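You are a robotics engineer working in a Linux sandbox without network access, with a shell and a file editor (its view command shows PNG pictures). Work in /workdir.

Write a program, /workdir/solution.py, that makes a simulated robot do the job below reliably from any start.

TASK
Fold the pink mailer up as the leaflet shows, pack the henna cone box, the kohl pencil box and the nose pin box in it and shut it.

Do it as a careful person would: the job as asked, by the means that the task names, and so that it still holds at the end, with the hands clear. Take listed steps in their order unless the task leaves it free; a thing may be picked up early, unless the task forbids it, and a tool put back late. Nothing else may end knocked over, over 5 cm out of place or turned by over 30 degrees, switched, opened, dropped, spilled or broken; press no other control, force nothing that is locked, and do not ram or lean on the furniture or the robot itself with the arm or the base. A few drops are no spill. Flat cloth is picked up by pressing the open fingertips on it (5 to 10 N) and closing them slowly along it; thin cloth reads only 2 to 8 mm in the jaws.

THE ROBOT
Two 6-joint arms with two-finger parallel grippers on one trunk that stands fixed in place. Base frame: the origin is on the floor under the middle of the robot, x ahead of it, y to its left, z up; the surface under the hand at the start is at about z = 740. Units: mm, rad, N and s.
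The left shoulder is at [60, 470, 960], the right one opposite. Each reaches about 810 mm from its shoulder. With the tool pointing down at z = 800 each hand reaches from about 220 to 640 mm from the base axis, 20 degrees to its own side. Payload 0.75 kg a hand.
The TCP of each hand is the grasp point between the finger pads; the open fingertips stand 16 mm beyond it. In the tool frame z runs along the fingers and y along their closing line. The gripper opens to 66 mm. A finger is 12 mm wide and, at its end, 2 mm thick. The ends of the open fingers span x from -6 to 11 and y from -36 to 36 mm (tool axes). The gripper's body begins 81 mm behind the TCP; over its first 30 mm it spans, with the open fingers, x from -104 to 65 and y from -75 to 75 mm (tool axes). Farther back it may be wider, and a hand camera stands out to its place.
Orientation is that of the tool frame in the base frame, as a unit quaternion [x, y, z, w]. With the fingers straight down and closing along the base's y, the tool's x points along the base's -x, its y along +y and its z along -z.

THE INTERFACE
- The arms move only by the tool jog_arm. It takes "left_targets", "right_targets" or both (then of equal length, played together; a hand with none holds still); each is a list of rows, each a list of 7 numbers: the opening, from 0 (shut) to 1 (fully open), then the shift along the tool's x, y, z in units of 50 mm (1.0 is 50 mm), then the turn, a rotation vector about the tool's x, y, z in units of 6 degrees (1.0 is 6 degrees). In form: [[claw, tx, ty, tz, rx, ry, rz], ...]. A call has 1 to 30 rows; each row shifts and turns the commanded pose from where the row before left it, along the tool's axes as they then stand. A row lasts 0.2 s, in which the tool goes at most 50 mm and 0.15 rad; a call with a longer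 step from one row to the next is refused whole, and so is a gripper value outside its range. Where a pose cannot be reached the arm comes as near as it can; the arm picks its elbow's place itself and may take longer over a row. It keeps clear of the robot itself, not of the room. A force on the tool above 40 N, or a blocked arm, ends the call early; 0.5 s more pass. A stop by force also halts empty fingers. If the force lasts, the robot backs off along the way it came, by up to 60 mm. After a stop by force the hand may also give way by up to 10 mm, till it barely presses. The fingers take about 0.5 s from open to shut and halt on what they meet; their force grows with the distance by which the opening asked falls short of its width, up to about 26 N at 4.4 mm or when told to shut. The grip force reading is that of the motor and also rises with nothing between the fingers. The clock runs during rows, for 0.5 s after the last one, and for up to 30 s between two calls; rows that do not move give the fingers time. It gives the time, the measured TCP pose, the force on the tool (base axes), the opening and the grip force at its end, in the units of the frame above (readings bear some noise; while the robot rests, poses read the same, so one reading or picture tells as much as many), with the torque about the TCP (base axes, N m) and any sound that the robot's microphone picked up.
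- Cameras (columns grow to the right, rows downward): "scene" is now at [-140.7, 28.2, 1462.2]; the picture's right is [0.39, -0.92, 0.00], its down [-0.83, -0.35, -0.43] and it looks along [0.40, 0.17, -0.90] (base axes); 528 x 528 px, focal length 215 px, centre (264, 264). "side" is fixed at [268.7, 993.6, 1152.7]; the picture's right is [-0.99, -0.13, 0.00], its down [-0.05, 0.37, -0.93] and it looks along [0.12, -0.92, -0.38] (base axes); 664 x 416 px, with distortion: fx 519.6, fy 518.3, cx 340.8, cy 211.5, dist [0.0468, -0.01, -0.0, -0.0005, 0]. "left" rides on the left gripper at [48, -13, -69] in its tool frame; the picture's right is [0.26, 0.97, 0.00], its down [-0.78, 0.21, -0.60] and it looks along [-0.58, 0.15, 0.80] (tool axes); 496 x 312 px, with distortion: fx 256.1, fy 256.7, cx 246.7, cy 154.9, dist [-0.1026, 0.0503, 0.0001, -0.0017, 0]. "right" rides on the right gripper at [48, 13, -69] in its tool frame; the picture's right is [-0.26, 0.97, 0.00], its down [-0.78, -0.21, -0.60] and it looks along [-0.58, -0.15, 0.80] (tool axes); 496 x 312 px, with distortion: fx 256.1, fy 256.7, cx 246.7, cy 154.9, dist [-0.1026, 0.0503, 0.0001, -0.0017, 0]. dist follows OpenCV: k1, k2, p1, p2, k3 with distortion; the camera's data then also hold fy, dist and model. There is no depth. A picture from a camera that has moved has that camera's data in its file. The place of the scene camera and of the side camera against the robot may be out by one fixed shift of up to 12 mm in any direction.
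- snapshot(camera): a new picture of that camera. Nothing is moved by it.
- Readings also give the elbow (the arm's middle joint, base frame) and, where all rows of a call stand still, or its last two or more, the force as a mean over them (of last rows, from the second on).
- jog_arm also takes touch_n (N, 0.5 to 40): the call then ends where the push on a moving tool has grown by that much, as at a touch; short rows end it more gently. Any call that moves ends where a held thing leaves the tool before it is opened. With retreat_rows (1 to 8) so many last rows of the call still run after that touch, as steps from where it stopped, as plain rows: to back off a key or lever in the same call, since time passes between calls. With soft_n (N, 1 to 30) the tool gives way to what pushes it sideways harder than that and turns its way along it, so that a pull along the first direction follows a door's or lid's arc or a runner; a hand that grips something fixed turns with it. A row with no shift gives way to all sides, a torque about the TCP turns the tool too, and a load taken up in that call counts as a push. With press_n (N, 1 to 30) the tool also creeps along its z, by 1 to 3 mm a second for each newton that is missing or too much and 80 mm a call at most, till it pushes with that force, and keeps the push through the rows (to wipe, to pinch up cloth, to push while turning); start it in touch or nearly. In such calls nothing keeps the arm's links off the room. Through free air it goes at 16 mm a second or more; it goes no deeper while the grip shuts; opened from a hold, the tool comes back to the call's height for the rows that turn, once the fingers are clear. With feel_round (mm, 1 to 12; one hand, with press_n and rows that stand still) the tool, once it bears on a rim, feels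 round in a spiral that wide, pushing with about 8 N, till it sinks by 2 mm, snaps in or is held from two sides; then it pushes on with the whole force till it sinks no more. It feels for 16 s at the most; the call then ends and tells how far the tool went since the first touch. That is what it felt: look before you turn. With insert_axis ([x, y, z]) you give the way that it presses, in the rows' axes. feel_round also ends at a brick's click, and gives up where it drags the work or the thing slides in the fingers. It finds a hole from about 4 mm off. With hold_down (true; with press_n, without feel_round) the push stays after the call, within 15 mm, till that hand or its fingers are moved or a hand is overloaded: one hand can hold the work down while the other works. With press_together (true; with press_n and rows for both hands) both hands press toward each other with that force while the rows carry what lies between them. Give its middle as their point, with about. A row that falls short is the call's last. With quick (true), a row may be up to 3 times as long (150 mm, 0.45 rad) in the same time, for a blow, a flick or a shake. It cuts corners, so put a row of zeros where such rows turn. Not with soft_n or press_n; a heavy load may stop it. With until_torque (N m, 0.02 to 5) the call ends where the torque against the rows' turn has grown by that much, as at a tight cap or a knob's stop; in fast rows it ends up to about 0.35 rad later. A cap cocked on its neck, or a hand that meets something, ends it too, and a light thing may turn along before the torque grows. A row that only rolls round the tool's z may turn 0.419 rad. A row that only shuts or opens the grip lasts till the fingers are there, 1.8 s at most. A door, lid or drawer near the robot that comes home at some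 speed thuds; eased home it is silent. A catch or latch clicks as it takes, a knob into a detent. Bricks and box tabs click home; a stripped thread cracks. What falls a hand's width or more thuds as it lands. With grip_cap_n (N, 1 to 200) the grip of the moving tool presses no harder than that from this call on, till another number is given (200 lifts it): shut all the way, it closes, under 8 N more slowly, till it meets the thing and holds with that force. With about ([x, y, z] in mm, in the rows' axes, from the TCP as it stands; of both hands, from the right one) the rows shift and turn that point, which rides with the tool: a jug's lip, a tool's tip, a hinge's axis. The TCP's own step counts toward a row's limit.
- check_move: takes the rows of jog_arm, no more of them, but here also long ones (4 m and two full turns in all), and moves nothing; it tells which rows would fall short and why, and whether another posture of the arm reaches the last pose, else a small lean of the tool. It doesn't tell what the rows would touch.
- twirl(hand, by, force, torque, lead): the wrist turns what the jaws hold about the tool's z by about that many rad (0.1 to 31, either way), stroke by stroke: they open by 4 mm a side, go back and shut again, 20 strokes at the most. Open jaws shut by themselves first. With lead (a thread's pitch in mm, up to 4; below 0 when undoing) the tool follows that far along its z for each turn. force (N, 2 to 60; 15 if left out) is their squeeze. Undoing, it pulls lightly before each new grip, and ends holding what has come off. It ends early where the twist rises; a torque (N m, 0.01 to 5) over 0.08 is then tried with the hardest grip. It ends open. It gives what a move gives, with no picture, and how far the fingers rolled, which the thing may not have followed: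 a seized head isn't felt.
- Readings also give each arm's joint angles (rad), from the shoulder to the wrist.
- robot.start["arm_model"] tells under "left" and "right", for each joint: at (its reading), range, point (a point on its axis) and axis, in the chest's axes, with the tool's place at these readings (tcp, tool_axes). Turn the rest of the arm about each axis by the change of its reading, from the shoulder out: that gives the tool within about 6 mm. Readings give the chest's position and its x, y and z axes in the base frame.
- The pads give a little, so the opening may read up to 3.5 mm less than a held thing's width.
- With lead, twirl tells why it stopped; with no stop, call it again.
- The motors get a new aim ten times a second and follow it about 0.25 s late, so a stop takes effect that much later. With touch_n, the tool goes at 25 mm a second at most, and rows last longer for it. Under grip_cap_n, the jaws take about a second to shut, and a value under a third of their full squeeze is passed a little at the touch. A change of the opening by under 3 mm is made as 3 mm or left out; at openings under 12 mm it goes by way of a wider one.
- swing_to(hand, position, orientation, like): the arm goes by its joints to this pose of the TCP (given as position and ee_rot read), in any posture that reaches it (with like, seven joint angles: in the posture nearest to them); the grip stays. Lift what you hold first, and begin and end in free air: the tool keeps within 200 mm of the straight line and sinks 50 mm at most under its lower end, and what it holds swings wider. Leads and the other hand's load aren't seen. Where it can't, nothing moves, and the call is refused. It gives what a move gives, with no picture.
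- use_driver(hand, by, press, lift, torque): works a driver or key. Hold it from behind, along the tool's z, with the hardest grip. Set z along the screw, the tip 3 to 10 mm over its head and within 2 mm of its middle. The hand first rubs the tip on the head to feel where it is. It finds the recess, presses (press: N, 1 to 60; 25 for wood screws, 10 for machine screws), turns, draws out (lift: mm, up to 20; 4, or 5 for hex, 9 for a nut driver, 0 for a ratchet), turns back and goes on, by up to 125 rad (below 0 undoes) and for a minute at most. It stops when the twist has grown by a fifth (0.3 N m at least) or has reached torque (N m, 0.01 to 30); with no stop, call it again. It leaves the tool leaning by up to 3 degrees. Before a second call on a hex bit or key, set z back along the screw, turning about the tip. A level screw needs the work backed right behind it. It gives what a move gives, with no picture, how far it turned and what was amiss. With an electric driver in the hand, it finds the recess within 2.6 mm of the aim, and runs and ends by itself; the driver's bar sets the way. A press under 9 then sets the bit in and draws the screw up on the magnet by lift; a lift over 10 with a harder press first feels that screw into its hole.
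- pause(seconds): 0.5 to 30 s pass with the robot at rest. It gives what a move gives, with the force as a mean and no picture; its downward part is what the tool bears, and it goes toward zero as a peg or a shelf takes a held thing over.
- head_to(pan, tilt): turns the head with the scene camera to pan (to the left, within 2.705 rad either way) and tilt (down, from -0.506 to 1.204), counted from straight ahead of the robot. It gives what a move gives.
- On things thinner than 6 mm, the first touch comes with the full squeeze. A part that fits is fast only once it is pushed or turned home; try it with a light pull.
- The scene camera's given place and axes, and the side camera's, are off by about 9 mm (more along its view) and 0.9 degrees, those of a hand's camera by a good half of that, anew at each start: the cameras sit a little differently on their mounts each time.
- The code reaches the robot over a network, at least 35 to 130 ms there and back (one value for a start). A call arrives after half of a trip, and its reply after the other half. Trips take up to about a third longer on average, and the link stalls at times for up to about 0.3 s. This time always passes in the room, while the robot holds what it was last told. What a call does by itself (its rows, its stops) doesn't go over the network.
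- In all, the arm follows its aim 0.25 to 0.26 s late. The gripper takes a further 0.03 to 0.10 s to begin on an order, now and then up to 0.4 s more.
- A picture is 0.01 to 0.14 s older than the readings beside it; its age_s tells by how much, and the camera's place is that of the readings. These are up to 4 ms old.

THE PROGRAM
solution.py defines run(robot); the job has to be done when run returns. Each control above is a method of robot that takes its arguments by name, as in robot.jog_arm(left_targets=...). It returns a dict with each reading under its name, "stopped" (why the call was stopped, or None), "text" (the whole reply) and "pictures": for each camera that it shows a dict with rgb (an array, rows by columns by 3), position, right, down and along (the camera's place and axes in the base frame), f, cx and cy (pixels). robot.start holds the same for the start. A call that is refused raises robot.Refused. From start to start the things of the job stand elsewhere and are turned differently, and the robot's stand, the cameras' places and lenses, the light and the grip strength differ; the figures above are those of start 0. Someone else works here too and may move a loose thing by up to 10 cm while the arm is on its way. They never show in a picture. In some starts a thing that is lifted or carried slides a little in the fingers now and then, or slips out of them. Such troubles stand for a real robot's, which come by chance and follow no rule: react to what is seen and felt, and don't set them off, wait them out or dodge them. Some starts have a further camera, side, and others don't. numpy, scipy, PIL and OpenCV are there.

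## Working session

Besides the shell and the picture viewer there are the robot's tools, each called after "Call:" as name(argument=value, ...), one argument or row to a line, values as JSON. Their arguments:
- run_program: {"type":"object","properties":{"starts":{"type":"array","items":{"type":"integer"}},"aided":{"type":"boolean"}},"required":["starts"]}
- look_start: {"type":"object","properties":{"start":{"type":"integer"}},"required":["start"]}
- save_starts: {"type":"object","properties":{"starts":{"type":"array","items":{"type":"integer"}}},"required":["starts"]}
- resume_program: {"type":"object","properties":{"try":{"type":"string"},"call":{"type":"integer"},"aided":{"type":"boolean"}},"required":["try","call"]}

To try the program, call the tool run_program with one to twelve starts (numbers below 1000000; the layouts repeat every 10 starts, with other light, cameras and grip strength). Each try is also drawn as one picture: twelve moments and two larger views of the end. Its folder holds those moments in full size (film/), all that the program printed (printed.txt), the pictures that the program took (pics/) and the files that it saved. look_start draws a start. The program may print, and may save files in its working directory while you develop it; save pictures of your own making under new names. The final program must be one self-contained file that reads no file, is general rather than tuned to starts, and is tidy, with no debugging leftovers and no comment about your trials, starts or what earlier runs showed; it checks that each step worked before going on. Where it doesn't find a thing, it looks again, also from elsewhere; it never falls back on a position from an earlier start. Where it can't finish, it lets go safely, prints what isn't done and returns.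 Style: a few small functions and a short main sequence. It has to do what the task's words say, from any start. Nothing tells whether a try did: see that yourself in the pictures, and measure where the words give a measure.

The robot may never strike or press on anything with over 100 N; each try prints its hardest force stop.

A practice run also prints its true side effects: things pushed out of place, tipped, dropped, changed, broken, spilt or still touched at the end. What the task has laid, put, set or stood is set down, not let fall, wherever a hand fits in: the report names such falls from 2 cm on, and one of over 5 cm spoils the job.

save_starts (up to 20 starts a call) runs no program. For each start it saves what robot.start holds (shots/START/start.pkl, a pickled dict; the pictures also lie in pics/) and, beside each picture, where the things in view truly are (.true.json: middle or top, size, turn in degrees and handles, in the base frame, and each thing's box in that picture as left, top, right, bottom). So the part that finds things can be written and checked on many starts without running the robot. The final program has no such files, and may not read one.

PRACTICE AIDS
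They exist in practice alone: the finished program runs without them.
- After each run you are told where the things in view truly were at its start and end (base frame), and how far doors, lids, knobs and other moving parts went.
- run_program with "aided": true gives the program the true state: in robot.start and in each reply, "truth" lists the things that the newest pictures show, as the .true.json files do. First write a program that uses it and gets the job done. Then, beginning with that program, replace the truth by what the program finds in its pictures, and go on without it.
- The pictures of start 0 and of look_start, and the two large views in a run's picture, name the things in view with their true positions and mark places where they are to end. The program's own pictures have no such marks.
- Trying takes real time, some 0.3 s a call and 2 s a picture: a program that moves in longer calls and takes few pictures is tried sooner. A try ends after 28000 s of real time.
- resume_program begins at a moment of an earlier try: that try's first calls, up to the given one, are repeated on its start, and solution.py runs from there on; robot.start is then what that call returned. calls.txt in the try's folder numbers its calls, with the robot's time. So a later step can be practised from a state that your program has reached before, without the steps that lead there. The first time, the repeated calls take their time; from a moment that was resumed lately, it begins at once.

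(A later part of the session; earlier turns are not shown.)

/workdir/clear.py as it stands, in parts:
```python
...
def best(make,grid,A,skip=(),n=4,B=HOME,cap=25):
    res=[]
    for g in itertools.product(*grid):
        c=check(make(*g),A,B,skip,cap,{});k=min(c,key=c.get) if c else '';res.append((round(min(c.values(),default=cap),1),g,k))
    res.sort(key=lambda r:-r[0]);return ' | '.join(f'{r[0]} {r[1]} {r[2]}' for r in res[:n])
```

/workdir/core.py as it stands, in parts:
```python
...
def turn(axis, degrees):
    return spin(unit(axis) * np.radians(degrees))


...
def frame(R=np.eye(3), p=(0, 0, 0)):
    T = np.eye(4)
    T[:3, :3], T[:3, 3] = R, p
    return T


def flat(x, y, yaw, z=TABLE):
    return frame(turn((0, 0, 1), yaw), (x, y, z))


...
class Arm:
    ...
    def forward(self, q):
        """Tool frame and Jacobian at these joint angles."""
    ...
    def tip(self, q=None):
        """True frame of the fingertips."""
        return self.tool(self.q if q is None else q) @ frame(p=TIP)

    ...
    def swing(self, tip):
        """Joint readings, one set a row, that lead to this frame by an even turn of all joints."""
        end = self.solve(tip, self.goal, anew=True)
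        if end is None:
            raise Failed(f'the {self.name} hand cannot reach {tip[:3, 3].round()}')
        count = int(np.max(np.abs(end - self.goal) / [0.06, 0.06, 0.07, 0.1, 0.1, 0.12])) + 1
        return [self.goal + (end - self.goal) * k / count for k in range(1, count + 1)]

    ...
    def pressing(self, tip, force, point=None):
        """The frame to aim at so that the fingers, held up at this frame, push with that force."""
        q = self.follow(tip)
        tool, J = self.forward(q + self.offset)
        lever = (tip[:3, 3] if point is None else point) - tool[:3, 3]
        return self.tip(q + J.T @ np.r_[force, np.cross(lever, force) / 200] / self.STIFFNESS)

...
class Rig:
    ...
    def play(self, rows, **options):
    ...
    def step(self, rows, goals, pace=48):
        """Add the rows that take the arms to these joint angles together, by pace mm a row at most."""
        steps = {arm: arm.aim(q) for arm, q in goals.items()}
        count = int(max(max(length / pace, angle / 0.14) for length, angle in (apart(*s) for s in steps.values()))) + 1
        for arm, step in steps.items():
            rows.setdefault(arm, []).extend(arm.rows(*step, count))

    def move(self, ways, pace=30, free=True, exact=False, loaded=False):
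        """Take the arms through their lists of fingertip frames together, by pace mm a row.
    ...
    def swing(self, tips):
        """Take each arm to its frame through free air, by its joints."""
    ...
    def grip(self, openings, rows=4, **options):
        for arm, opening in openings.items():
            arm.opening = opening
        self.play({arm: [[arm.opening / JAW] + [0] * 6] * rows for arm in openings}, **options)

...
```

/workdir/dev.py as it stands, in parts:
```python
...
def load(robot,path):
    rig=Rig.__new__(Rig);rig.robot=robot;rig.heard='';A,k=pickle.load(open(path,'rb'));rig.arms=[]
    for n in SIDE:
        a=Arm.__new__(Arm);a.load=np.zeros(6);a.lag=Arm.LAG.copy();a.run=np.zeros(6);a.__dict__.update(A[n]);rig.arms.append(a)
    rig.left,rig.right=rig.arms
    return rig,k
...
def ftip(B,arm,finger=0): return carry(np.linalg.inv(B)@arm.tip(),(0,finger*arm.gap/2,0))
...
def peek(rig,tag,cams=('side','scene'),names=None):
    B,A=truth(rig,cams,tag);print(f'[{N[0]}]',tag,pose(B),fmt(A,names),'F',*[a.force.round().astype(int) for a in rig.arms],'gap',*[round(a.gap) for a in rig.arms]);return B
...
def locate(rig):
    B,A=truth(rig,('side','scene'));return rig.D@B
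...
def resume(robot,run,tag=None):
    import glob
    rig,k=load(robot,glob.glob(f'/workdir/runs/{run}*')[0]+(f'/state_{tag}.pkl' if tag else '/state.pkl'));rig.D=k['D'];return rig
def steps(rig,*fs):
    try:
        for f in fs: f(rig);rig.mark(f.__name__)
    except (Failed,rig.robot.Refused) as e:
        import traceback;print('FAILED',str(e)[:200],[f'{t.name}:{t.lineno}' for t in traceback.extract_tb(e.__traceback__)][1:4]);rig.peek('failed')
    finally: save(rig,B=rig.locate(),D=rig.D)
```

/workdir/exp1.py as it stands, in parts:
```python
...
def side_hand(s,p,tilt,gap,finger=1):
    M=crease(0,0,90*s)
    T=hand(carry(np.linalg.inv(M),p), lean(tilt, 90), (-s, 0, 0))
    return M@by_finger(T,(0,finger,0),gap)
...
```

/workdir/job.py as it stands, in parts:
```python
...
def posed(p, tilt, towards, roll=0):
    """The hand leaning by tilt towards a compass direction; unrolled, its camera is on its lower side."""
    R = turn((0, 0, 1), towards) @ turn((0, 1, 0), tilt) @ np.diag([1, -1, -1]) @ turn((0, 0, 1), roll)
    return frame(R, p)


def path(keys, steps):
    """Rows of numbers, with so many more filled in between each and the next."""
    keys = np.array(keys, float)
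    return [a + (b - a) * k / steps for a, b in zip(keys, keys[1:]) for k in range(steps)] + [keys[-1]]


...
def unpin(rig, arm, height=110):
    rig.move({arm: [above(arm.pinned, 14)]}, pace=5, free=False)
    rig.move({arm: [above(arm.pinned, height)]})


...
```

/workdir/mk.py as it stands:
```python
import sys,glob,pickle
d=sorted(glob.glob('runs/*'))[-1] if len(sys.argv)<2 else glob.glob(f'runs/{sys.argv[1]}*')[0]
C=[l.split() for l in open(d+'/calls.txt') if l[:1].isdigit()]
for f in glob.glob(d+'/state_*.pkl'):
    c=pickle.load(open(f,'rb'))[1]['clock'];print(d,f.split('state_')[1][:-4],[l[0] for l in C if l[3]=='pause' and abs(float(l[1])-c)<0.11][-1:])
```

```bash
cd /workdir && cat > t9.py <<'E'
from clear import *
from exp1 import *
B=flat(364.6,16,-3.8)
A={'front':83,**{(w+' ear',t):88 for w in ('front','back') for t in (1,-1)},('outer',1):90,('inner',1):120,('top',1):60}
SK=('tip','Lfin')
for bk,ul in ((0,0),(-25,0),(-25,-15)):
  Lh=(B@frame(p=(ul,0,0))@side_hand(1,(0,95,31),0,0)@frame(turn((0,1,0),bk)),9)
  print(Lh[0][:3,2],best(lambda u,t,az,roll:{1:Lh,-1:(B@posed((u,92,69),t,az,roll),0)},[(30,45),(45,55,65),(-90,-70),(0,90,180,270)],A,SK,n=6,B=B))
E
python3 t9.py
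```

```text
[ 0.  0. -1.] -11.8 (45, 65, -70, 180) hands | -14.0 (45, 65, -70, 270) hands | -14.3 (45, 65, -70, 0) hands | -17.0 (45, 65, -70, 90) hands | -21.6 (45, 55, -70, 180) hands | -22.4 (45, 55, -70, 90) hands
[ 0.4 -0.  -0.9] 1.5 (45, 65, -70, 270) hands | 1.4 (45, 65, -70, 90) hands | 1.1 (45, 65, -70, 0) hands | 0.0 (45, 65, -70, 180) Rd405/Rbe | -2.6 (30, 65, -70, 270) hands | -3.4 (30, 65, -70, 180) hands
[ 0.4 -0.  -0.9] 7.5 (45, 65, -70, 0) Rfin-/Li | 6.5 (45, 65, -70, 90) hands | 6.5 (45, 65, -70, 270) hands | 1.5 (30, 65, -70, 270) hands | 1.4 (30, 65, -70, 90) hands | 1.1 (30, 65, -70, 0) hands
```

```bash
cd /workdir && cat > solution.py <<'E'
import sys; sys.path.insert(0,'/workdir')
from dev import *
from exp1 import *
def run(robot):
    rig=resume(robot,'047','pinched');L,R=rig.arms
    def press_top(rig):
        B=rig.locate();N='Lo Lt Li front Lfe'
        rig.move({L:[(B@frame(p=(-12,0,0))@side_hand(1,(0,95,31),0,0)@frame(turn((0,1,0),-25)),13)]},pace=4,free=False)
        rig.grip({L:0},rows=4,grip_cap_n=12);rig.peek('shut12',names=N)
        rig.grip({L:0},rows=4,grip_cap_n=200);rig.peek('shut26',names=N)
        rig.grip({L:0},rows=4,grip_cap_n=8);rig.peek('shut8',names=N)
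        unpin(rig,R,90);B=rig.locate()
        at=lambda v,w:B@posed((32,v,w),50,-70,180)
        rig.grip({R:0},rows=3,grip_cap_n=200)
        rig.move({R:[at(20,90),at(92,80)]},pace=12,exact=True);print(ftip(B,R))
        rig.move({R:[at(92,72)]},pace=3,exact=True);print(ftip(B,R))
        for f in (6,12,18,24,30,36):
            rig.move({R:[R.pressing(at(92,69),(0,0,-f))]},pace=3,free=False);rig.peek(f'press{f}',names=N);print('   ',ftip(B,R),rig.heard)
            if rig.heard: break
        rig.move({R:[at(92,80)]},pace=3,free=False);rig.peek('off',names=N)
        rig.grip({L:40},rows=4);rig.peek('open',names=N)
    steps(rig,press_top)
E
```

```text
(no output)
```

Call:
resume_program(
  try="047_start16",
  call=378,
  aided=true,
)

```text
start 16: the program ran to its end; ended at 642 s after 53 calls; force stops 0; side effects: eid box left inner is still touched; picture: runs/048_start16/film.png
truly, at the start (base frame, mm): pink mailer middle [330.0, 42.0, 741.0], turned -94.0 degrees; henna cone box middle [614.0, 385.0, 749.0], turned -178.0 degrees; pink mailer inside top [334.0, 42.0, 743.0], turned -94.0 degrees; kohl pencil box middle [559.0, -178.0, 748.0], turned -93.0 degrees; nose pin box middle [668.0, -114.0, 749.0], turned 90.0 degrees; pink mailer left outer wall middle [339.0, 172.0, 741.0], turned to -0.0 degrees (shut 90.0, open 0.0); pink mailer left wall top middle [341.0, 207.0, 741.0], turned to 0.0 degrees (shut 90.0, open 0.0); pink mailer left front ear middle [252.0, 168.0, 741.0], turned to -0.0 degrees (shut 90.0, open 0.0); pink mailer left inner wall middle [343.0, 241.0, 741.0], turned to 0.0 degrees (shut 90.0, open 0.0); pink mailer left back ear middle [424.0, 157.0, 741.0], turned to 0.0 degrees (shut 90.0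, open 0.0); pink mailer front wall middle [243.0, 48.0, 741.0], turned to -0.0 degrees (shut 90.0, open 0.0); pink mailer right outer wall middle [322.0, -87.0, 741.0], turned to -0.0 degrees (shut 90.0, open 0.0); pink mailer right front ear middle [236.0, -72.0, 741.0], turned to -0.0 degrees (shut 90.0, open 0.0); pink mailer right wall top middle [320.0, -122.0, 741.0], turned to 0.0 degrees (shut 90.0, open 0.0); pink mailer right inner wall middle [317.0, -156.0, 741.0], turned to 0.0 degrees (shut 90.0, open 0.0); pink mailer back wall middle [418.0, 37.0, 741.0], turned to -0.0 degrees (shut 90.0, open 0.0)
truly, at the end (base frame, mm): pink mailer middle [359.0, 15.0, 742.0], turned -94.0 degrees; henna cone box middle [614.0, 385.0, 749.0], turned -178.0 degrees; pink mailer inside top [363.0, 15.0, 743.0], turned -94.0 degrees; kohl pencil box middle [272.0, -388.0, 748.0], turned 90.0 degrees; nose pin box middle [668.0, -114.0, 749.0], turned 90.0 degrees; pink mailer left inner wall middle [364.0, 96.0, 782.0], turned to 107.2 degrees (shut 90.0, open 0.0); pink mailer left wall top middle [366.0, 113.0, 807.0], turned to 45.4 degrees (shut 90.0, open 0.0); pink mailer left outer wall middle [366.0, 114.0, 773.0], turned to 88.4 degrees (shut 90.0, open 0.0); pink mailer left front ear middle [330.0, 113.0, 775.0], turned to 89.2 degrees (shut 90.0, open 0.0); pink mailer left back ear middle [452.0, 105.0, 767.0], turned to 89.3 degrees (shut 90.0, open 0.0); pink mailer front wall middle [299.0, 20.0, 772.0], turned to 82.8 degrees (shut 90.0, open 0.0); pink mailer back wall middle [447.0, 10.0, 741.0], turned to -0.0 degrees (shut 90.0, open 0.0); pink mailer left lid wing middle [541.0, 114.0, 742.0], turned to 0.7 degrees (shut 90.0, open 0.0);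 pink mailer lid middle [533.0, 4.0, 742.0], turned to 0.0 degrees (shut 90.0, open 0.0); pink mailer right front ear middle [317.0, -79.0, 775.0], turned to 84.0 degrees (shut 90.0, open 0.0); pink mailer right back ear middle [439.0, -93.0, 765.0], turned to 72.6 degrees (shut 90.0, open 0.0)
truly, parts that move: pink mailer left outer wall turns from 90 (shut) to 0 (open) degrees: -0 at the start, -0 to 90.5 on the way, 88.4 at the end; pink mailer left wall top turns from 90 (shut) to 0 (open) degrees: 0 at the start, 0 to 61.5 on the way, 45.4 at the end; pink mailer left front ear turns from 90 (shut) to 0 (open) degrees: -0 at the start, -0 to 90 on the way, 89.2 at the end; pink mailer left inner wall turns from 90 (shut) to 0 (open) degrees: 0 at the start, 0 to 134.9 on the way, 107.2 at the end; pink mailer left back ear turns from 90 (shut) to 0 (open) degrees: 0 at the start, 0 to 89.3 on the way, 89.3 at the end; pink mailer front wall turns from 90 (shut) to 0 (open) degrees: -0 at the start, -0 to 83.9 on the way, 82.8 at the end; pink mailer right outer wall turns from 90 (shut) to 0 (open) degrees: -0 at the start, -0 to -0 on the way, 0 at the end; pink mailer right front ear turns from 90 (shut) to 0 (open) degrees: -0 at the start, -0 to 84 on the way, 84 at the end
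[1] shut12 [363.7  16.   -3.1] Li=123 Lt=55 Lo=90 Lfe=90 front=83 F [ 5 -4 -1] [ 1  0 25] gap 9 66
[2] shut26 [363.4  15.9  -3.1] Li=122 Lt=57 Lo=90 Lfe=90 front=83 F [ 3 -2 -5] [ 1  0 27] gap 8 66
[3] shut8 [363.2  15.9  -2.9] Li=121 Lt=58 Lo=90 Lfe=90 front=83 F [ 5 -2 -4] [ 2 -1 25] gap 8 66
[31.9 89.6 77.6]
[33.9 92.6 72.2]
[4] press6 [360.1  13.2  -3.4] Li=120 Lt=60 Lo=90 Lfe=90 front=83 F [ 3 -1 -1] [ 2 -1  9] gap 8 0
    [32.9 90.3 67. ] 
[5] press12 [360.4  13.5  -3.2] Li=119 Lt=60 Lo=90 Lfe=90 front=83 F [2 0 0] [-3 -5 15] gap 8 0
    [33.2 88.7 64.7] 
[6] press18 [360.5  13.5  -3.2] Li=118 Lt=62 Lo=90 Lfe=90 front=83 F [2 2 1] [ -6 -10  18] gap 8 0
    [33.3 87.9 63.1] 
[7] press24 [360.4  13.4  -3.2] Li=119 Lt=60 Lo=90 Lfe=90 front=83 F [ 2 -4 -2] [-4 -3  3] gap 8 0
    [24.3 71.8 14.5] 
[8] press30 [359.9  13.2  -3.4] Li=119 Lt=60 Lo=90 Lfe=90 front=83 F [ 1 -3 -2] [-4 -5  4] gap 8 0
    [22.8 68.5  6.2] 
[9] press36 [359.9  13.2  -3.4] Li=120 Lt=60 Lo=90 Lfe=90 front=83 F [ 1 -3 -5] [-1 -1 12] gap 8 0
    [23.2 69.2  6.6] 
[10] off [359.5  13.   -3.3] Li=120 Lt=60 Lo=90 Lfe=90 front=83 F [ 2 -3 -1] [ 2  1 -2] gap 8 0
[11] open [359.   15.5  -4. ] Li=107 Lt=45 Lo=88 Lfe=89 front=83 F [ 1 -1 -2] [ 1  1 -3] gap 39 0
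[12] == press_top [359.   15.5  -4. ] Li=107 Lt=45 Lo=88 Lfe=89 Lbe=89 front=83 Lw=1 Rfe=84 Rbe=73 F [ 1 -1 -2] [ 1  1 -3] gap 39 0
```

```bash
cd /workdir; ls runs/048_start16; cat runs/048_start16/printed.txt | head -5; ls runs/048_start16/pics | tail -8; python3 - <<'E'
import json,glob
f=sorted(glob.glob('shots/16/pics/*side*.true.json'))[0]
for t in json.load(open(f)) if isinstance(json.load(open(f)),list) else json.load(open(f)).get('things',[]):
    if 'left' in t['name'] or t['name'] in('pink mailer','pink mailer inside'): print(t)
E
```

```text
calls.txt
film
film.png
log.pkl
pics
printed.txt
s001_shut12_side.jpg
s002_shut26_side.jpg
s003_shut8_side.jpg
s004_press6_side.jpg
s005_press12_side.jpg
s006_press18_side.jpg
s007_press24_side.jpg
s008_press30_side.jpg
s009_press36_side.jpg
s010_off_side.jpg
s011_open_side.jpg
s012_== press_top_side.jpg
solution.py
state.pkl
state_press_top.pkl
[1] shut12 [363.7  16.   -3.1] Li=123 Lt=55 Lo=90 Lfe=90 front=83 F [ 5 -4 -1] [ 1  0 25] gap 9 66
[2] shut26 [363.4  15.9  -3.1] Li=122 Lt=57 Lo=90 Lfe=90 front=83 F [ 3 -2 -5] [ 1  0 27] gap 8 66
[3] shut8 [363.2  15.9  -2.9] Li=121 Lt=58 Lo=90 Lfe=90 front=83 F [ 5 -2 -4] [ 2 -1 25] gap 8 66
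[31.9 89.6 77.6]
[33.9 92.6 72.2]
482_side.json
482_side.png
483_scene.json
483_scene.png
485_side.json
485_side.png
486_scene.json
486_scene.png
{'name': 'pink mailer', 'centre': [330.0, 42.0, 741.0], 'size': [196.0, 113.0, 3.0], 'yaw': -94.0, 'tilt': 0, 'foot_top_z': [740.0, 743.0], 'box': [344, 241, 448, 310]}
{'name': 'pink mailer inside', 'top': [334.0, 42.0, 743.0], 'size': [152.0, 86.0], 'yaw': -94.0}
{'name': 'pink mailer left outer wall', 'centre': [339.0, 172.0, 741.0], 'moves': 'turns', 'axis': [1.0, -0.06, 0.0], 'pivot': [337.0, 141.0, 741.0], 'now': -0.0, 'shut_open': [90.0, 0.0], 'box': [324, 291, 413, 334]}
{'name': 'pink mailer left wall top', 'centre': [341.0, 207.0, 741.0], 'moves': 'turns', 'axis': [1.0, -0.06, 0.0], 'pivot': [341.0, 203.0, 741.0], 'now': 0.0, 'shut_open': [90.0, 0.0], 'box': [325, 313, 396, 335]}
{'name': 'pink mailer left front ear', 'centre': [252.0, 168.0, 741.0], 'handles': [[257.0, 187.0, 741.0]], 'moves': 'turns', 'axis': [1.0, -0.06, 0.0], 'pivot': [248.0, 143.0, 741.0], 'now': -0.0, 'shut_open': [90.0, 0.0], 'box': [405, 308, 454, 336]}
{'name': 'pink mailer left inner wall', 'centre': [343.0, 241.0, 741.0], 'handles': [[345.0, 264.0, 741.0]], 'moves': 'turns', 'axis': [1.0, -0.06, 0.0], 'pivot': [341.0, 210.0, 741.0], 'now': 0.0, 'shut_open': [90.0, 0.0], 'box': [307, 315, 395, 361]}
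{'name': 'pink mailer left back ear', 'centre': [424.0, 157.0, 741.0], 'handles': [[422.0, 176.0, 741.0]], 'moves': 'turns', 'axis': [1.0, -0.06, 0.0], 'pivot': [425.0, 131.0, 741.0], 'now': 0.0, 'shut_open': [90.0, 0.0], 'box': [302, 282, 342, 308]}
```

View /workdir/runs/048_start16/film.png

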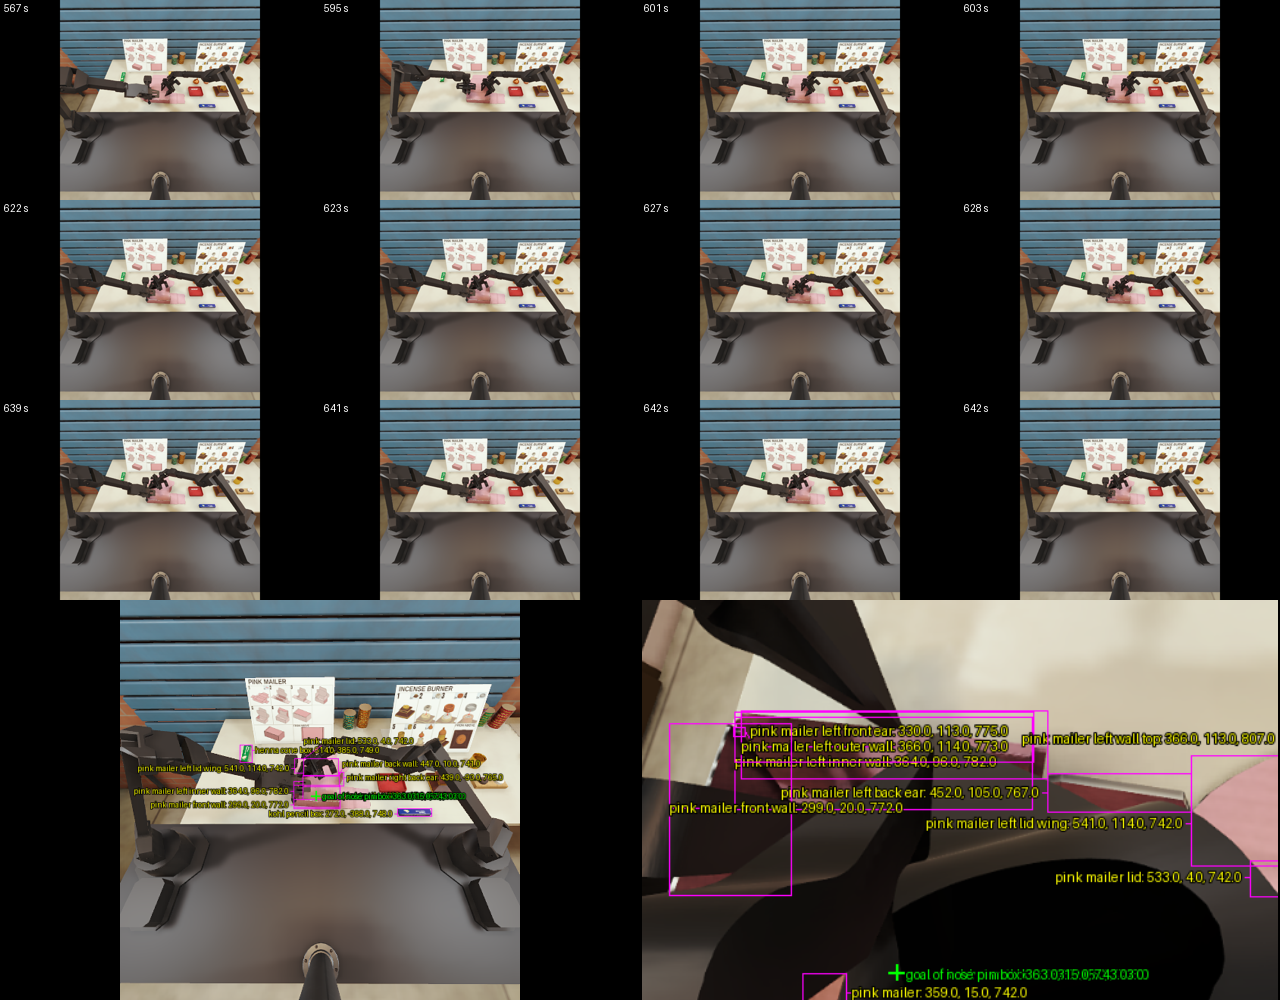

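```bash
cd /workdir && cat > t9.py <<'E'
from clear import *
from exp1 import *
B=flat(363,16,-3)
A={'front':83,**{(w+' ear',t):88 for w in ('front','back') for t in (1,-1)},('outer',1):90,('inner',1):120,('top',1):60}
SK=('Ltip','Lfin')
Lh=(B@frame(p=(-12,0,0))@side_hand(1,(0,95,31),0,0)@frame(turn((0,1,0),-25)),9)
print(best(lambda u,v,w,t,az,roll:{1:Lh,-1:(B@posed((u,v,w),t,az,roll),66)},[(30,),(55,),(10,18),(45,55),(-90,-70),(0,180)],A,SK,n=6,B=B))
E
python3 t9.py; grep -n "" runs/048_start16/calls.txt | sed -n '2,40p' | cut -c1-100
```

```text
9.2 (30, 55, 18, 55, -70, 0) hands | 9.0 (30, 55, 18, 55, -90, 0) hands | 2.9 (30, 55, 10, 55, -90, 0) Rtip+/base | 2.9 (30, 55, 10, 55, -70, 0) Rtip+/base | 2.1 (30, 55, 10, 45, -90, 180) Rd405/Ro | 0.0 (30, 55, 10, 45, -70, 180) Rd405/Rbe
2:2 3.1 s swing_to
3:3 4.2 s head_to
4:4 4.3 s snapshot
5:5 7.9 s jog_arm
6:6 8.0 s snapshot
7:7 12.2 s jog_arm
8:8 12.2 s snapshot
9:9 16.0 s jog_arm
10:10 16.1 s snapshot
11:11 22.6 s jog_arm
12:12 23.7 s jog_arm
13:13 23.8 s snapshot
14:14 27.5 s jog_arm
15:15 27.6 s snapshot
16:16 30.2 s jog_arm
17:17 34.6 s jog_arm
18:18 34.6 s snapshot
19:19 39.6 s jog_arm
20:20 39.7 s snapshot
21:21 43.7 s jog_arm
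22:22 43.7 s snapshot
23:23 50.3 s jog_arm
24:24 51.3 s jog_arm
25:25 51.4 s snapshot
26:26 54.8 s jog_arm
27:27 54.8 s snapshot
28:28 57.8 s jog_arm
29:29 63.2 s jog_arm
30:30 67.6 s jog_arm
31:31 69.8 s jog_arm
32:32 72.3 s jog_arm
33:33 74.5 s jog_arm
34:34 80.7 s jog_arm
35:35 83.8 s jog_arm
36:36 85.2 s jog_arm
37:37 86.4 s jog_arm
38:38 89.7 s jog_arm
39:39 89.8 s snapshot
40:40 90.6 s jog_arm
```

```bash
cd /workdir && cat > solution.py <<'E'
import sys; sys.path.insert(0,'/workdir')
from dev import *
from exp1 import *
def fine(rig,tag):
    rig.peek(tag,cams=('right','side'),names='');A=rig.A
    print('   ',[A.get((n,1)) for n in ('outer','top','inner')],rig.heard,rig.reply['text'].count('click'))
def run(robot):
    rig=resume(robot,'047','pinched');L,R=rig.arms
    def close_look(rig):
        B=rig.locate()
        held=lambda h,t=0:B@frame(p=(-12,0,0))@side_hand(1,(0,95,h),t,0)@frame(turn((0,1,0),-25))
        rig.move({L:[(held(31),13)]},pace=4,free=False)
        rig.grip({L:0},rows=4,grip_cap_n=12)
        unpin(rig,R,90);B=rig.locate()
        rig.move({R:[B@posed((30,20,100),55,-90,0),B@posed((30,55,20),55,-90,0)]},pace=12)
        fine(rig,'shut')
        rig.grip({L:0},rows=4,grip_cap_n=200)
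        for f in (15,25,33):
            rig.move({L:[L.pressing(held(ftip(B,L)[2]),(0,0,-f))]},pace=3,free=False);fine(rig,f'press{f}')
        h=ftip(B,L)[2]
        for t in (6,-6,-12):
            rig.move({L:[L.pressing(held(h,t),(0,0,-25))]},pace=3,free=False);fine(rig,f'tilt{t}')
        print(rig.reply['text'])
    steps(rig,close_look)
E
```

```text
(no output)
```

Call:
resume_program(
  try="047_start16",
  call=378,
  aided=true,
)

```text
start 16: the program ran to its end; ended at 628 s after 36 calls; force stops 0; side effects: eid box left side is still touched; eid box left inner is still touched; picture: runs/049_start16/film.png
truly, at the start (base frame, mm): pink mailer middle [330.0, 42.0, 741.0], turned -94.0 degrees; henna cone box middle [614.0, 385.0, 749.0], turned -178.0 degrees; pink mailer inside top [334.0, 42.0, 743.0], turned -94.0 degrees; kohl pencil box middle [559.0, -178.0, 748.0], turned -93.0 degrees; nose pin box middle [668.0, -114.0, 749.0], turned 90.0 degrees; pink mailer left outer wall middle [339.0, 172.0, 741.0], turned to -0.0 degrees (shut 90.0, open 0.0); pink mailer left wall top middle [341.0, 207.0, 741.0], turned to 0.0 degrees (shut 90.0, open 0.0); pink mailer left front ear middle [252.0, 168.0, 741.0], turned to -0.0 degrees (shut 90.0, open 0.0); pink mailer left inner wall middle [343.0, 241.0, 741.0], turned to 0.0 degrees (shut 90.0, open 0.0); pink mailer left back ear middle [424.0, 157.0, 741.0], turned to 0.0 degrees (shut 90.0, open 0.0); pink mailer front wall middle [243.0, 48.0, 741.0], turned to -0.0 degrees (shut 90.0, open 0.0); pink mailer right outer wall middle [322.0, -87.0, 741.0], turned to -0.0 degrees (shut 90.0, open 0.0); pink mailer right front ear middle [236.0, -72.0, 741.0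], turned to -0.0 degrees (shut 90.0, open 0.0); pink mailer right wall top middle [320.0, -122.0, 741.0], turned to 0.0 degrees (shut 90.0, open 0.0); pink mailer right inner wall middle [317.0, -156.0, 741.0], turned to 0.0 degrees (shut 90.0, open 0.0); pink mailer back wall middle [418.0, 37.0, 741.0], turned to -0.0 degrees (shut 90.0, open 0.0)
truly, at the end (base frame, mm): pink mailer middle [357.0, 16.0, 741.0], turned -93.0 degrees; henna cone box middle [614.0, 385.0, 749.0], turned -178.0 degrees; pink mailer inside top [361.0, 15.0, 743.0], turned -93.0 degrees; kohl pencil box middle [272.0, -388.0, 748.0], turned 90.0 degrees; nose pin box middle [668.0, -114.0, 749.0], turned 90.0 degrees; pink mailer left inner wall middle [362.0, 107.0, 777.0], turned to 116.7 degrees (shut 90.0, open 0.0); pink mailer left outer wall middle [362.0, 114.0, 773.0], turned to 90.4 degrees (shut 90.0, open 0.0); pink mailer left wall top middle [362.0, 110.0, 806.0], turned to 63.0 degrees (shut 90.0, open 0.0); pink mailer left front ear middle [327.0, 112.0, 775.0], turned to 90.0 degrees (shut 90.0, open 0.0); pink mailer back wall middle [445.0, 11.0, 741.0], turned to -0.0 degrees (shut 90.0, open 0.0); pink mailer left back ear middle [449.0, 106.0, 767.0], turned to 89.3 degrees (shut 90.0, open 0.0); pink mailer front wall middle [297.0, 19.0, 772.0], turned to 82.9 degrees (shut 90.0, open 0.0); pink mailer right back ear middle [439.0, -83.0, 767.0], turned to 90.6 degrees (shut 90.0, open 0.0); pink mailer lid middle [532.0, 7.0, 742.0], turned to 0.0 degrees (shut 90.0, open 0.0); pink mailer right front ear middle [317.0, -80.0, 775.0], turned to 84.0 degrees (shut 90.0, open 0.0); pink mailer left lid wing middle [537.0, 117.0, 742.0], turned to 1.4 degrees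 (shut 90.0, open 0.0)
truly, parts that move: pink mailer left outer wall turns from 90 (shut) to 0 (open) degrees: -0 at the start, -0 to 90.5 on the way, 90.4 at the end; pink mailer left wall top turns from 90 (shut) to 0 (open) degrees: 0 at the start, 0 to 63 on the way, 63 at the end; pink mailer left front ear turns from 90 (shut) to 0 (open) degrees: -0 at the start, -0 to 90 on the way, 90 at the end; pink mailer left inner wall turns from 90 (shut) to 0 (open) degrees: 0 at the start, 0 to 124.2 on the way, 116.7 at the end; pink mailer left back ear turns from 90 (shut) to 0 (open) degrees: 0 at the start, 0 to 89.3 on the way, 89.3 at the end; pink mailer front wall turns from 90 (shut) to 0 (open) degrees: -0 at the start, -0 to 82.9 on the way, 82.9 at the end; pink mailer right outer wall turns from 90 (shut) to 0 (open) degrees: -0 at the start, -0 to -0 on the way, 0 at the end; pink mailer right front ear turns from 90 (shut) to 0 (open) degrees: -0 at the start, -0 to 84 on the way, 84 at the end
[1] shut [360.3  14.   -3.3]  F [ 1 -1 -2] [-3 -3  2] gap 8 66
    [90.4, 58.9, 120.6]  0
[2] press15 [357.9  15.   -3. ]  F [ 6 -2 17] [-3 -4  3] gap 8 66
    [90.4, 59.7, 119.9]  0
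[3] press25 [357.7  15.1  -3.1]  F [ 4  1 26] [-3 -3  3] gap 8 66
    [90.4, 59.8, 119.7]  0
[4] press33 [357.7  15.1  -3.1]  F [ 6  0 29] [-2 -3  2] gap 8 66
    [90.4, 60.3, 119.3]  0
[5] tilt6 [357.4  17.4  -3.1]  F [ 4 -1 14] [-2 -4  3] gap 8 66
    [90.4, 60.5, 119.2]  0
[6] tilt-6 [357.4  15.5  -2.7]  F [ 3  3 21] [-4 -4  3] gap 9 66
    [90.4, 61.6, 118.1]  0
[7] tilt-12 [357.4  15.5  -2.7]  F [ 4  5 19] [-3 -3  2] gap 12 66
    [90.4, 62.9, 116.8]  0
clock: 627.0
left_position: [349.9, 106.6, 788.3]
left_ee_rot: [0.023, 0.97, 0.087, 0.225]
left_wrist_force: [3.5, 5.3, 18.8]
left_wrist_torque: [-0.9, 0.01, -0.12]
left_finger_gap: 11.6
left_grip_force: 21.7
left_joint angles: [1.098, 0.625, 0.0, 1.693, -0.649, 0.873, 1.489]
left_elbow: [161.8, 271.0, 1169.0]
right_position: [396.9, 51.8, 772.5]
right_ee_rot: [-0.602, 0.653, 0.31, 0.338]
right_wrist_force: [-3.2, -3.2, 2.0]
right_wrist_torque: [0.03, 0.03, 0.12]
right_finger_gap: 66.0
right_grip_force: 0.1
right_joint angles: [0.84, 0.897, 0.0, 1.461, 1.676, 0.517, -2.108]
right_elbow: [242.1, -268.0, 1100.1]
left joints allow a turn about the tool's z of: [4.538, -1.571]
chest position: [-0.1, 0.2, 960.0]
chest axes: [[1.0, 0.0, 0.0001], [0.0, 1.0, 0.0], [-0.0001, 0.0, 1.0]]
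head pan, tilt: [0.0, 1.0]
[8] == close_look [357.4  15.5  -2.7] Li=117 Lo=90 Lt=63 Lfe=90 Lbe=89 front=83 Rbe=91 Rfe=84 Lw=1 F [ 4  5 19] [-3 -3  2] gap 12 66
```

```bash
cd /workdir && python3 - <<'E'
import cv2,glob,numpy as np
f=sorted(glob.glob('runs/049_start16/s00[1-7]*right.jpg'))
im=[cv2.imread(f[i]) for i in (0,3)]
im=[np.clip((i/255.)**0.6*255,0,255).astype('uint8') for i in im]
cv2.imwrite('v/a.png',np.vstack([cv2.resize(i,None,fx=2,fy=2,interpolation=cv2.INTER_CUBIC) for i in im]))
E
```

```text
(no output)
```

View /workdir/v/a.png

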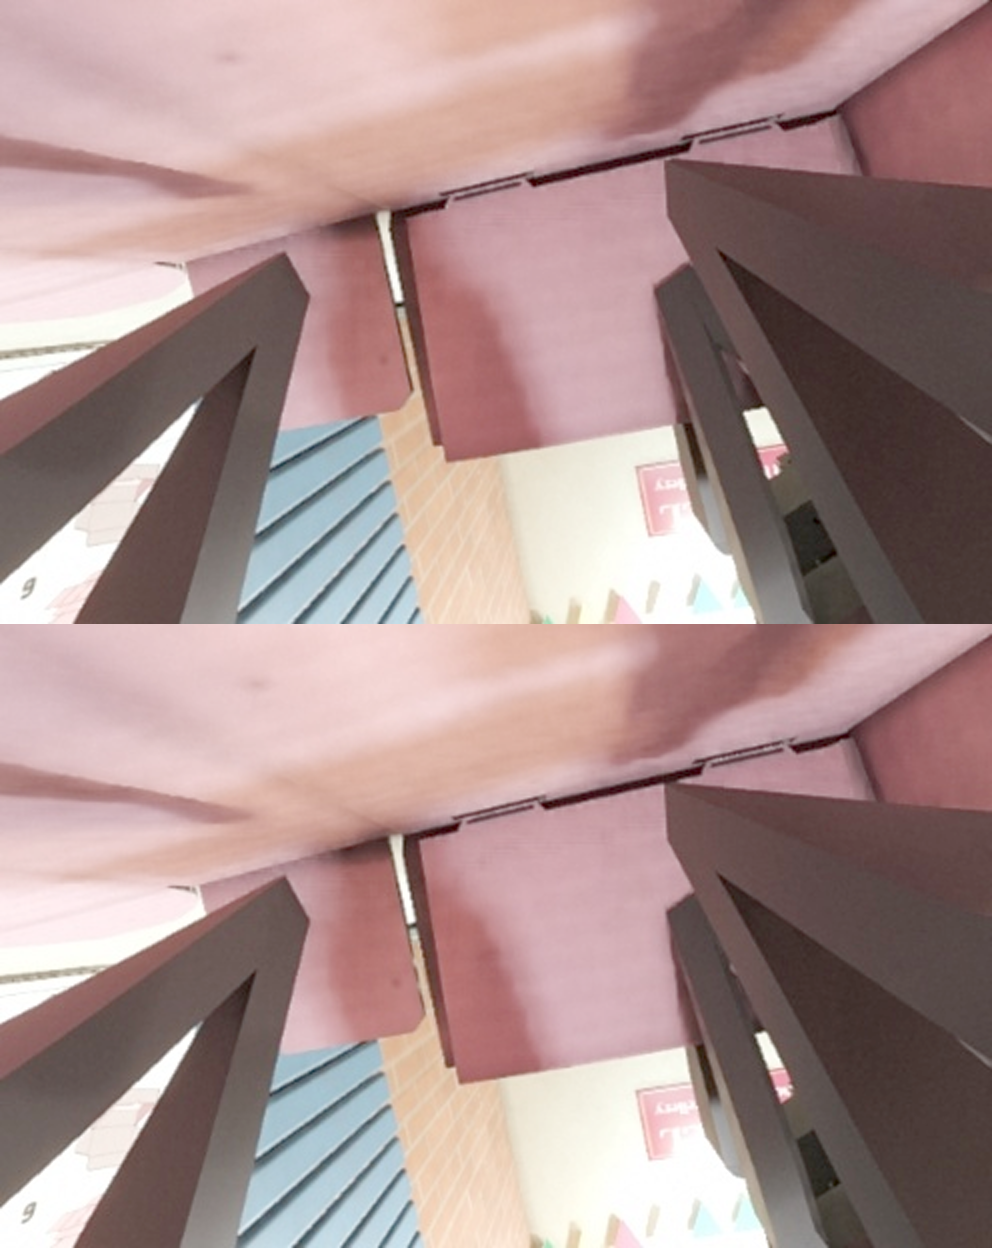

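```bash
cd /workdir
cat > t9.py <<'E'
from clear import *
from exp1 import *
B=flat(363,16,-3)
A={'front':83,**{(w+' ear',t):88 for w in ('front','back') for t in (1,-1)},('outer',1):90,('inner',1):120,('top',1):60}
SK=('tip','Lfin','Rfin+/L','Rfin-/L')
Lh=(B@frame(p=(-12,0,0))@side_hand(1,(0,95,31),0,0)@frame(turn((0,1,0),-25)),9)
print(best(lambda u,t,az,roll:{1:Lh,-1:(B@posed((u,101,71),t,az,roll),0)},[(25,35),(72,78),(-90,-80,-70),(90,270,0,180)],A,SK,n=12,B=B))
E
python3 t9.py
```

```text
8.5 (35, 78, -80, 270) Rd405/front | 7.5 (35, 72, -70, 270) hands | 6.9 (25, 78, -70, 270) hands | 5.7 (35, 72, -80, 270) hands | 4.5 (25, 72, -70, 270) hands | 1.3 (25, 78, -80, 270) hands | 1.3 (25, 78, -70, 0) hands | 1.3 (35, 72, -70, 0) hands | 0.9 (25, 72, -80, 270) hands | -0.2 (25, 72, -70, 90) hands | -2.0 (35, 78, -90, 270) hands | -3.8 (35, 78, -80, 90) hands
```

```bash
cd /workdir && cat > solution.py <<'E'
import sys; sys.path.insert(0,'/workdir')
from dev import *
from exp1 import *
def fine(rig,tag):
    rig.peek(tag,cams=('side','scene'),names='');A=rig.A
    print('   ',[A.get((n,1)) for n in ('outer','top','inner')],rig.heard,ftip(rig.locate(),rig.right))
def run(robot):
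    rig=resume(robot,'047','pinched');L,R=rig.arms
    def ready(rig):
        B=rig.locate()
        held=lambda h,t=0:B@frame(p=(-12,0,0))@side_hand(1,(0,95,h),t,0)@frame(turn((0,1,0),-25))
        rig.move({L:[(held(31),13)]},pace=4,free=False)
        rig.grip({L:0},rows=4,grip_cap_n=10)
        unpin(rig,R,90);B=rig.locate()
        rig.grip({R:0},rows=3,grip_cap_n=200)
        rig.move({R:[B@posed((40,-60,150),25,-60,180)]})
        rig.swing({R:B@posed((35,-10,130),72,-70,270)})
    def press_top(rig):
        B=rig.locate()
        at=lambda w:B@posed((35,103,w),72,-70,270)
        rig.move({R:[B@posed((35,60,84),72,-70,270),at(80)]},pace=10,exact=True)
        rig.move({R:[at(74)]},pace=3,exact=True);fine(rig,'over')
        for f in (8,16,22,28,34,40,46):
            rig.move({R:[R.pressing(at(71),(0,0,-f))]},pace=3,free=False);fine(rig,f'press{f}')
            if rig.heard or R.force[2]>35: break
        rig.move({R:[at(80)]},pace=3,free=False);fine(rig,'off')
        rig.grip({L:40},rows=4);fine(rig,'open')
    steps(rig,ready,press_top)
E
```

```text
(no output)
```

Call:
resume_program(
  try="047_start16",
  call=378,
  aided=true,
)

```text
start 16: the program ran to its end; ended at 629 s after 40 calls; force stops 0; side effects: eid box left side is still touched; eid box left inner is still touched; eid box left roll is still touched; picture: runs/050_start16/film.png
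truly, at the start (base frame, mm): pink mailer middle [330.0, 42.0, 741.0], turned -94.0 degrees; henna cone box middle [614.0, 385.0, 749.0], turned -178.0 degrees; pink mailer inside top [334.0, 42.0, 743.0], turned -94.0 degrees; kohl pencil box middle [559.0, -178.0, 748.0], turned -93.0 degrees; nose pin box middle [668.0, -114.0, 749.0], turned 90.0 degrees; pink mailer left outer wall middle [339.0, 172.0, 741.0], turned to -0.0 degrees (shut 90.0, open 0.0); pink mailer left wall top middle [341.0, 207.0, 741.0], turned to 0.0 degrees (shut 90.0, open 0.0); pink mailer left front ear middle [252.0, 168.0, 741.0], turned to -0.0 degrees (shut 90.0, open 0.0); pink mailer left inner wall middle [343.0, 241.0, 741.0], turned to 0.0 degrees (shut 90.0, open 0.0); pink mailer left back ear middle [424.0, 157.0, 741.0], turned to 0.0 degrees (shut 90.0, open 0.0); pink mailer front wall middle [243.0, 48.0, 741.0], turned to -0.0 degrees (shut 90.0, open 0.0); pink mailer right outer wall middle [322.0, -87.0, 741.0], turned to -0.0 degrees (shut 90.0, open 0.0); pink mailer right front ear middle [236.0, -72.0, 741.0], turned to -0.0 degrees (shut 90.0, open 0.0); pink mailer right wall top middle [320.0, -122.0, 741.0], turned to 0.0 degrees (shut 90.0, open 0.0); pink mailer right inner wall middle [317.0, -156.0, 741.0], turned to 0.0 degrees (shut 90.0, open 0.0); pink mailer back wall middle [418.0, 37.0, 741.0], turned to -0.0 degrees (shut 90.0, open 0.0)
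truly, at the end (base frame, mm): pink mailer middle [360.0, 13.0, 742.0], turned -93.0 degrees; henna cone box middle [614.0, 385.0, 749.0], turned -178.0 degrees; pink mailer inside top [364.0, 13.0, 744.0], turned -93.0 degrees; kohl pencil box middle [272.0, -388.0, 748.0], turned 90.0 degrees; nose pin box middle [668.0, -114.0, 749.0], turned 90.0 degrees; pink mailer left inner wall middle [365.0, 105.0, 777.0], turned to 119.5 degrees (shut 90.0, open 0.0); pink mailer left wall top middle [366.0, 108.0, 806.0], turned to 60.1 degrees (shut 90.0, open 0.0); pink mailer left outer wall middle [366.0, 111.0, 773.0], turned to 90.4 degrees (shut 90.0, open 0.0); pink mailer left front ear middle [330.0, 110.0, 775.0], turned to 89.9 degrees (shut 90.0, open 0.0); pink mailer left back ear middle [452.0, 103.0, 767.0], turned to 89.3 degrees (shut 90.0, open 0.0); pink mailer front wall middle [300.0, 17.0, 773.0], turned to 82.8 degrees (shut 90.0, open 0.0); pink mailer back wall middle [448.0, 8.0, 742.0], turned to 0.1 degrees (shut 90.0, open 0.0); pink mailer left lid wing middle [541.0, 113.0, 742.0], turned to 0.3 degrees (shut 90.0, open 0.0); pink mailer lid middle [534.0, 3.0, 742.0], turned to 0.0 degrees (shut 90.0, open 0.0); pink mailer right front ear middle [319.0, -82.0, 776.0], turned to 84.0 degrees (shut 90.0, open 0.0); pink mailer right back ear middle [441.0, -86.0, 768.0], turned to 90.6 degrees (shut 90.0, open 0.0)
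truly, parts that move: pink mailer left outer wall turns from 90 (shut) to 0 (open) degrees: -0 at the start, -0 to 90.5 on the way, 90.4 at the end; pink mailer left wall top turns from 90 (shut) to 0 (open) degrees: 0 at the start, 0 to 60.1 on the way, 60.1 at the end; pink mailer left front ear turns from 90 (shut) to 0 (open) degrees: -0 at the start, -0 to 90 on the way, 89.9 at the end; pink mailer left inner wall turns from 90 (shut) to 0 (open) degrees: 0 at the start, 0 to 124.2 on the way, 119.5 at the end; pink mailer left back ear turns from 90 (shut) to 0 (open) degrees: 0 at the start, 0 to 89.3 on the way, 89.3 at the end; pink mailer front wall turns from 90 (shut) to 0 (open) degrees: -0 at the start, -0 to 82.8 on the way, 82.8 at the end; pink mailer right outer wall turns from 90 (shut) to 0 (open) degrees: -0 at the start, -0 to -0 on the way, 0 at the end; pink mailer right front ear turns from 90 (shut) to 0 (open) degrees: -0 at the start, -0 to 84 on the way, 84 at the end
[1] == ready [360.4  13.   -3.2] Li=121 Lt=59 Lo=90 Lfe=90 Lbe=89 front=83 Rbe=91 Rfe=84 F [ 3 -2 -2] [2 1 1] gap 8 0
[2] over [360.2  13.   -3.3]  F [ 1 -2 -3] [ 3  3 -3] gap 8 0
    [90.4, 59.0, 120.5]  [ 32.7 102.6  74.1]
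[3] press8 [360.2  13.   -3.3]  F [ 1 -2 -4] [-3 -4 12] gap 8 0
    [90.4, 59.7, 119.9]  [ 34.2 102.7  70.3]
[4] press16 [360.2  13.   -3.3]  F [ 2 -2 -5] [ 3  1 17] gap 8 0
    [90.4, 60.0, 119.6]  [ 34.2 102.7  70. ]
FAILED the right hand cannot reach [388. 101. 765.] ['press_top:24', 'move:272', 'follow:160']
[5] failed [360.2  13.   -3.3] Li=120 Lt=60 Lo=90 Lfe=90 Lbe=89 front=83 Rfe=84 Rbe=91 F [ 2 -2 -5] [ 3  1 17] gap 8 0
```

```bash
cd /workdir && python3 mk.py && cat > solution.py <<'E'
import sys; sys.path.insert(0,'/workdir')
from dev import *
from exp1 import *
def fine(rig,tag):
    rig.peek(tag,cams=('side','scene'),names='');A=rig.A
    print('   ',[A.get((n,1)) for n in ('outer','top','inner')],rig.heard,ftip(rig.locate(),rig.right))
def bear(rig,arm,force):
    tool,J=arm.forward(arm.goal+arm.offset);lever=arm.tip(arm.goal)[:3,3]-tool[:3,3]
    arm.load=J.T@np.r_[force,np.cross(lever,force)/200]/arm.STIFFNESS
    rows={};rig.step(rows,{arm:arm.goal},pace=4);rig.play(rows)
def run(robot):
    rig=resume(robot,'050','ready');L,R=rig.arms
    def press_top(rig):
        B=rig.locate()
        at=lambda w:B@posed((35,103,w),72,-70,270)
        rig.move({R:[B@posed((35,60,84),72,-70,270),at(80)]},pace=10,exact=True)
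        rig.move({R:[at(70)]},pace=3,free=False);fine(rig,'over');print(R.goal)
        for f in (16,22,28,34,40,46,52):
            bear(rig,R,np.array([0,0,-f]));fine(rig,f'press{f}')
            if rig.heard or R.force[2]>35: break
        rig.move({R:[at(80)]},pace=3,free=False);fine(rig,'off')
        rig.grip({L:40},rows=4);fine(rig,'open')
    steps(rig,press_top)
E
```

```text
runs/050_start16 ready ['392']
```

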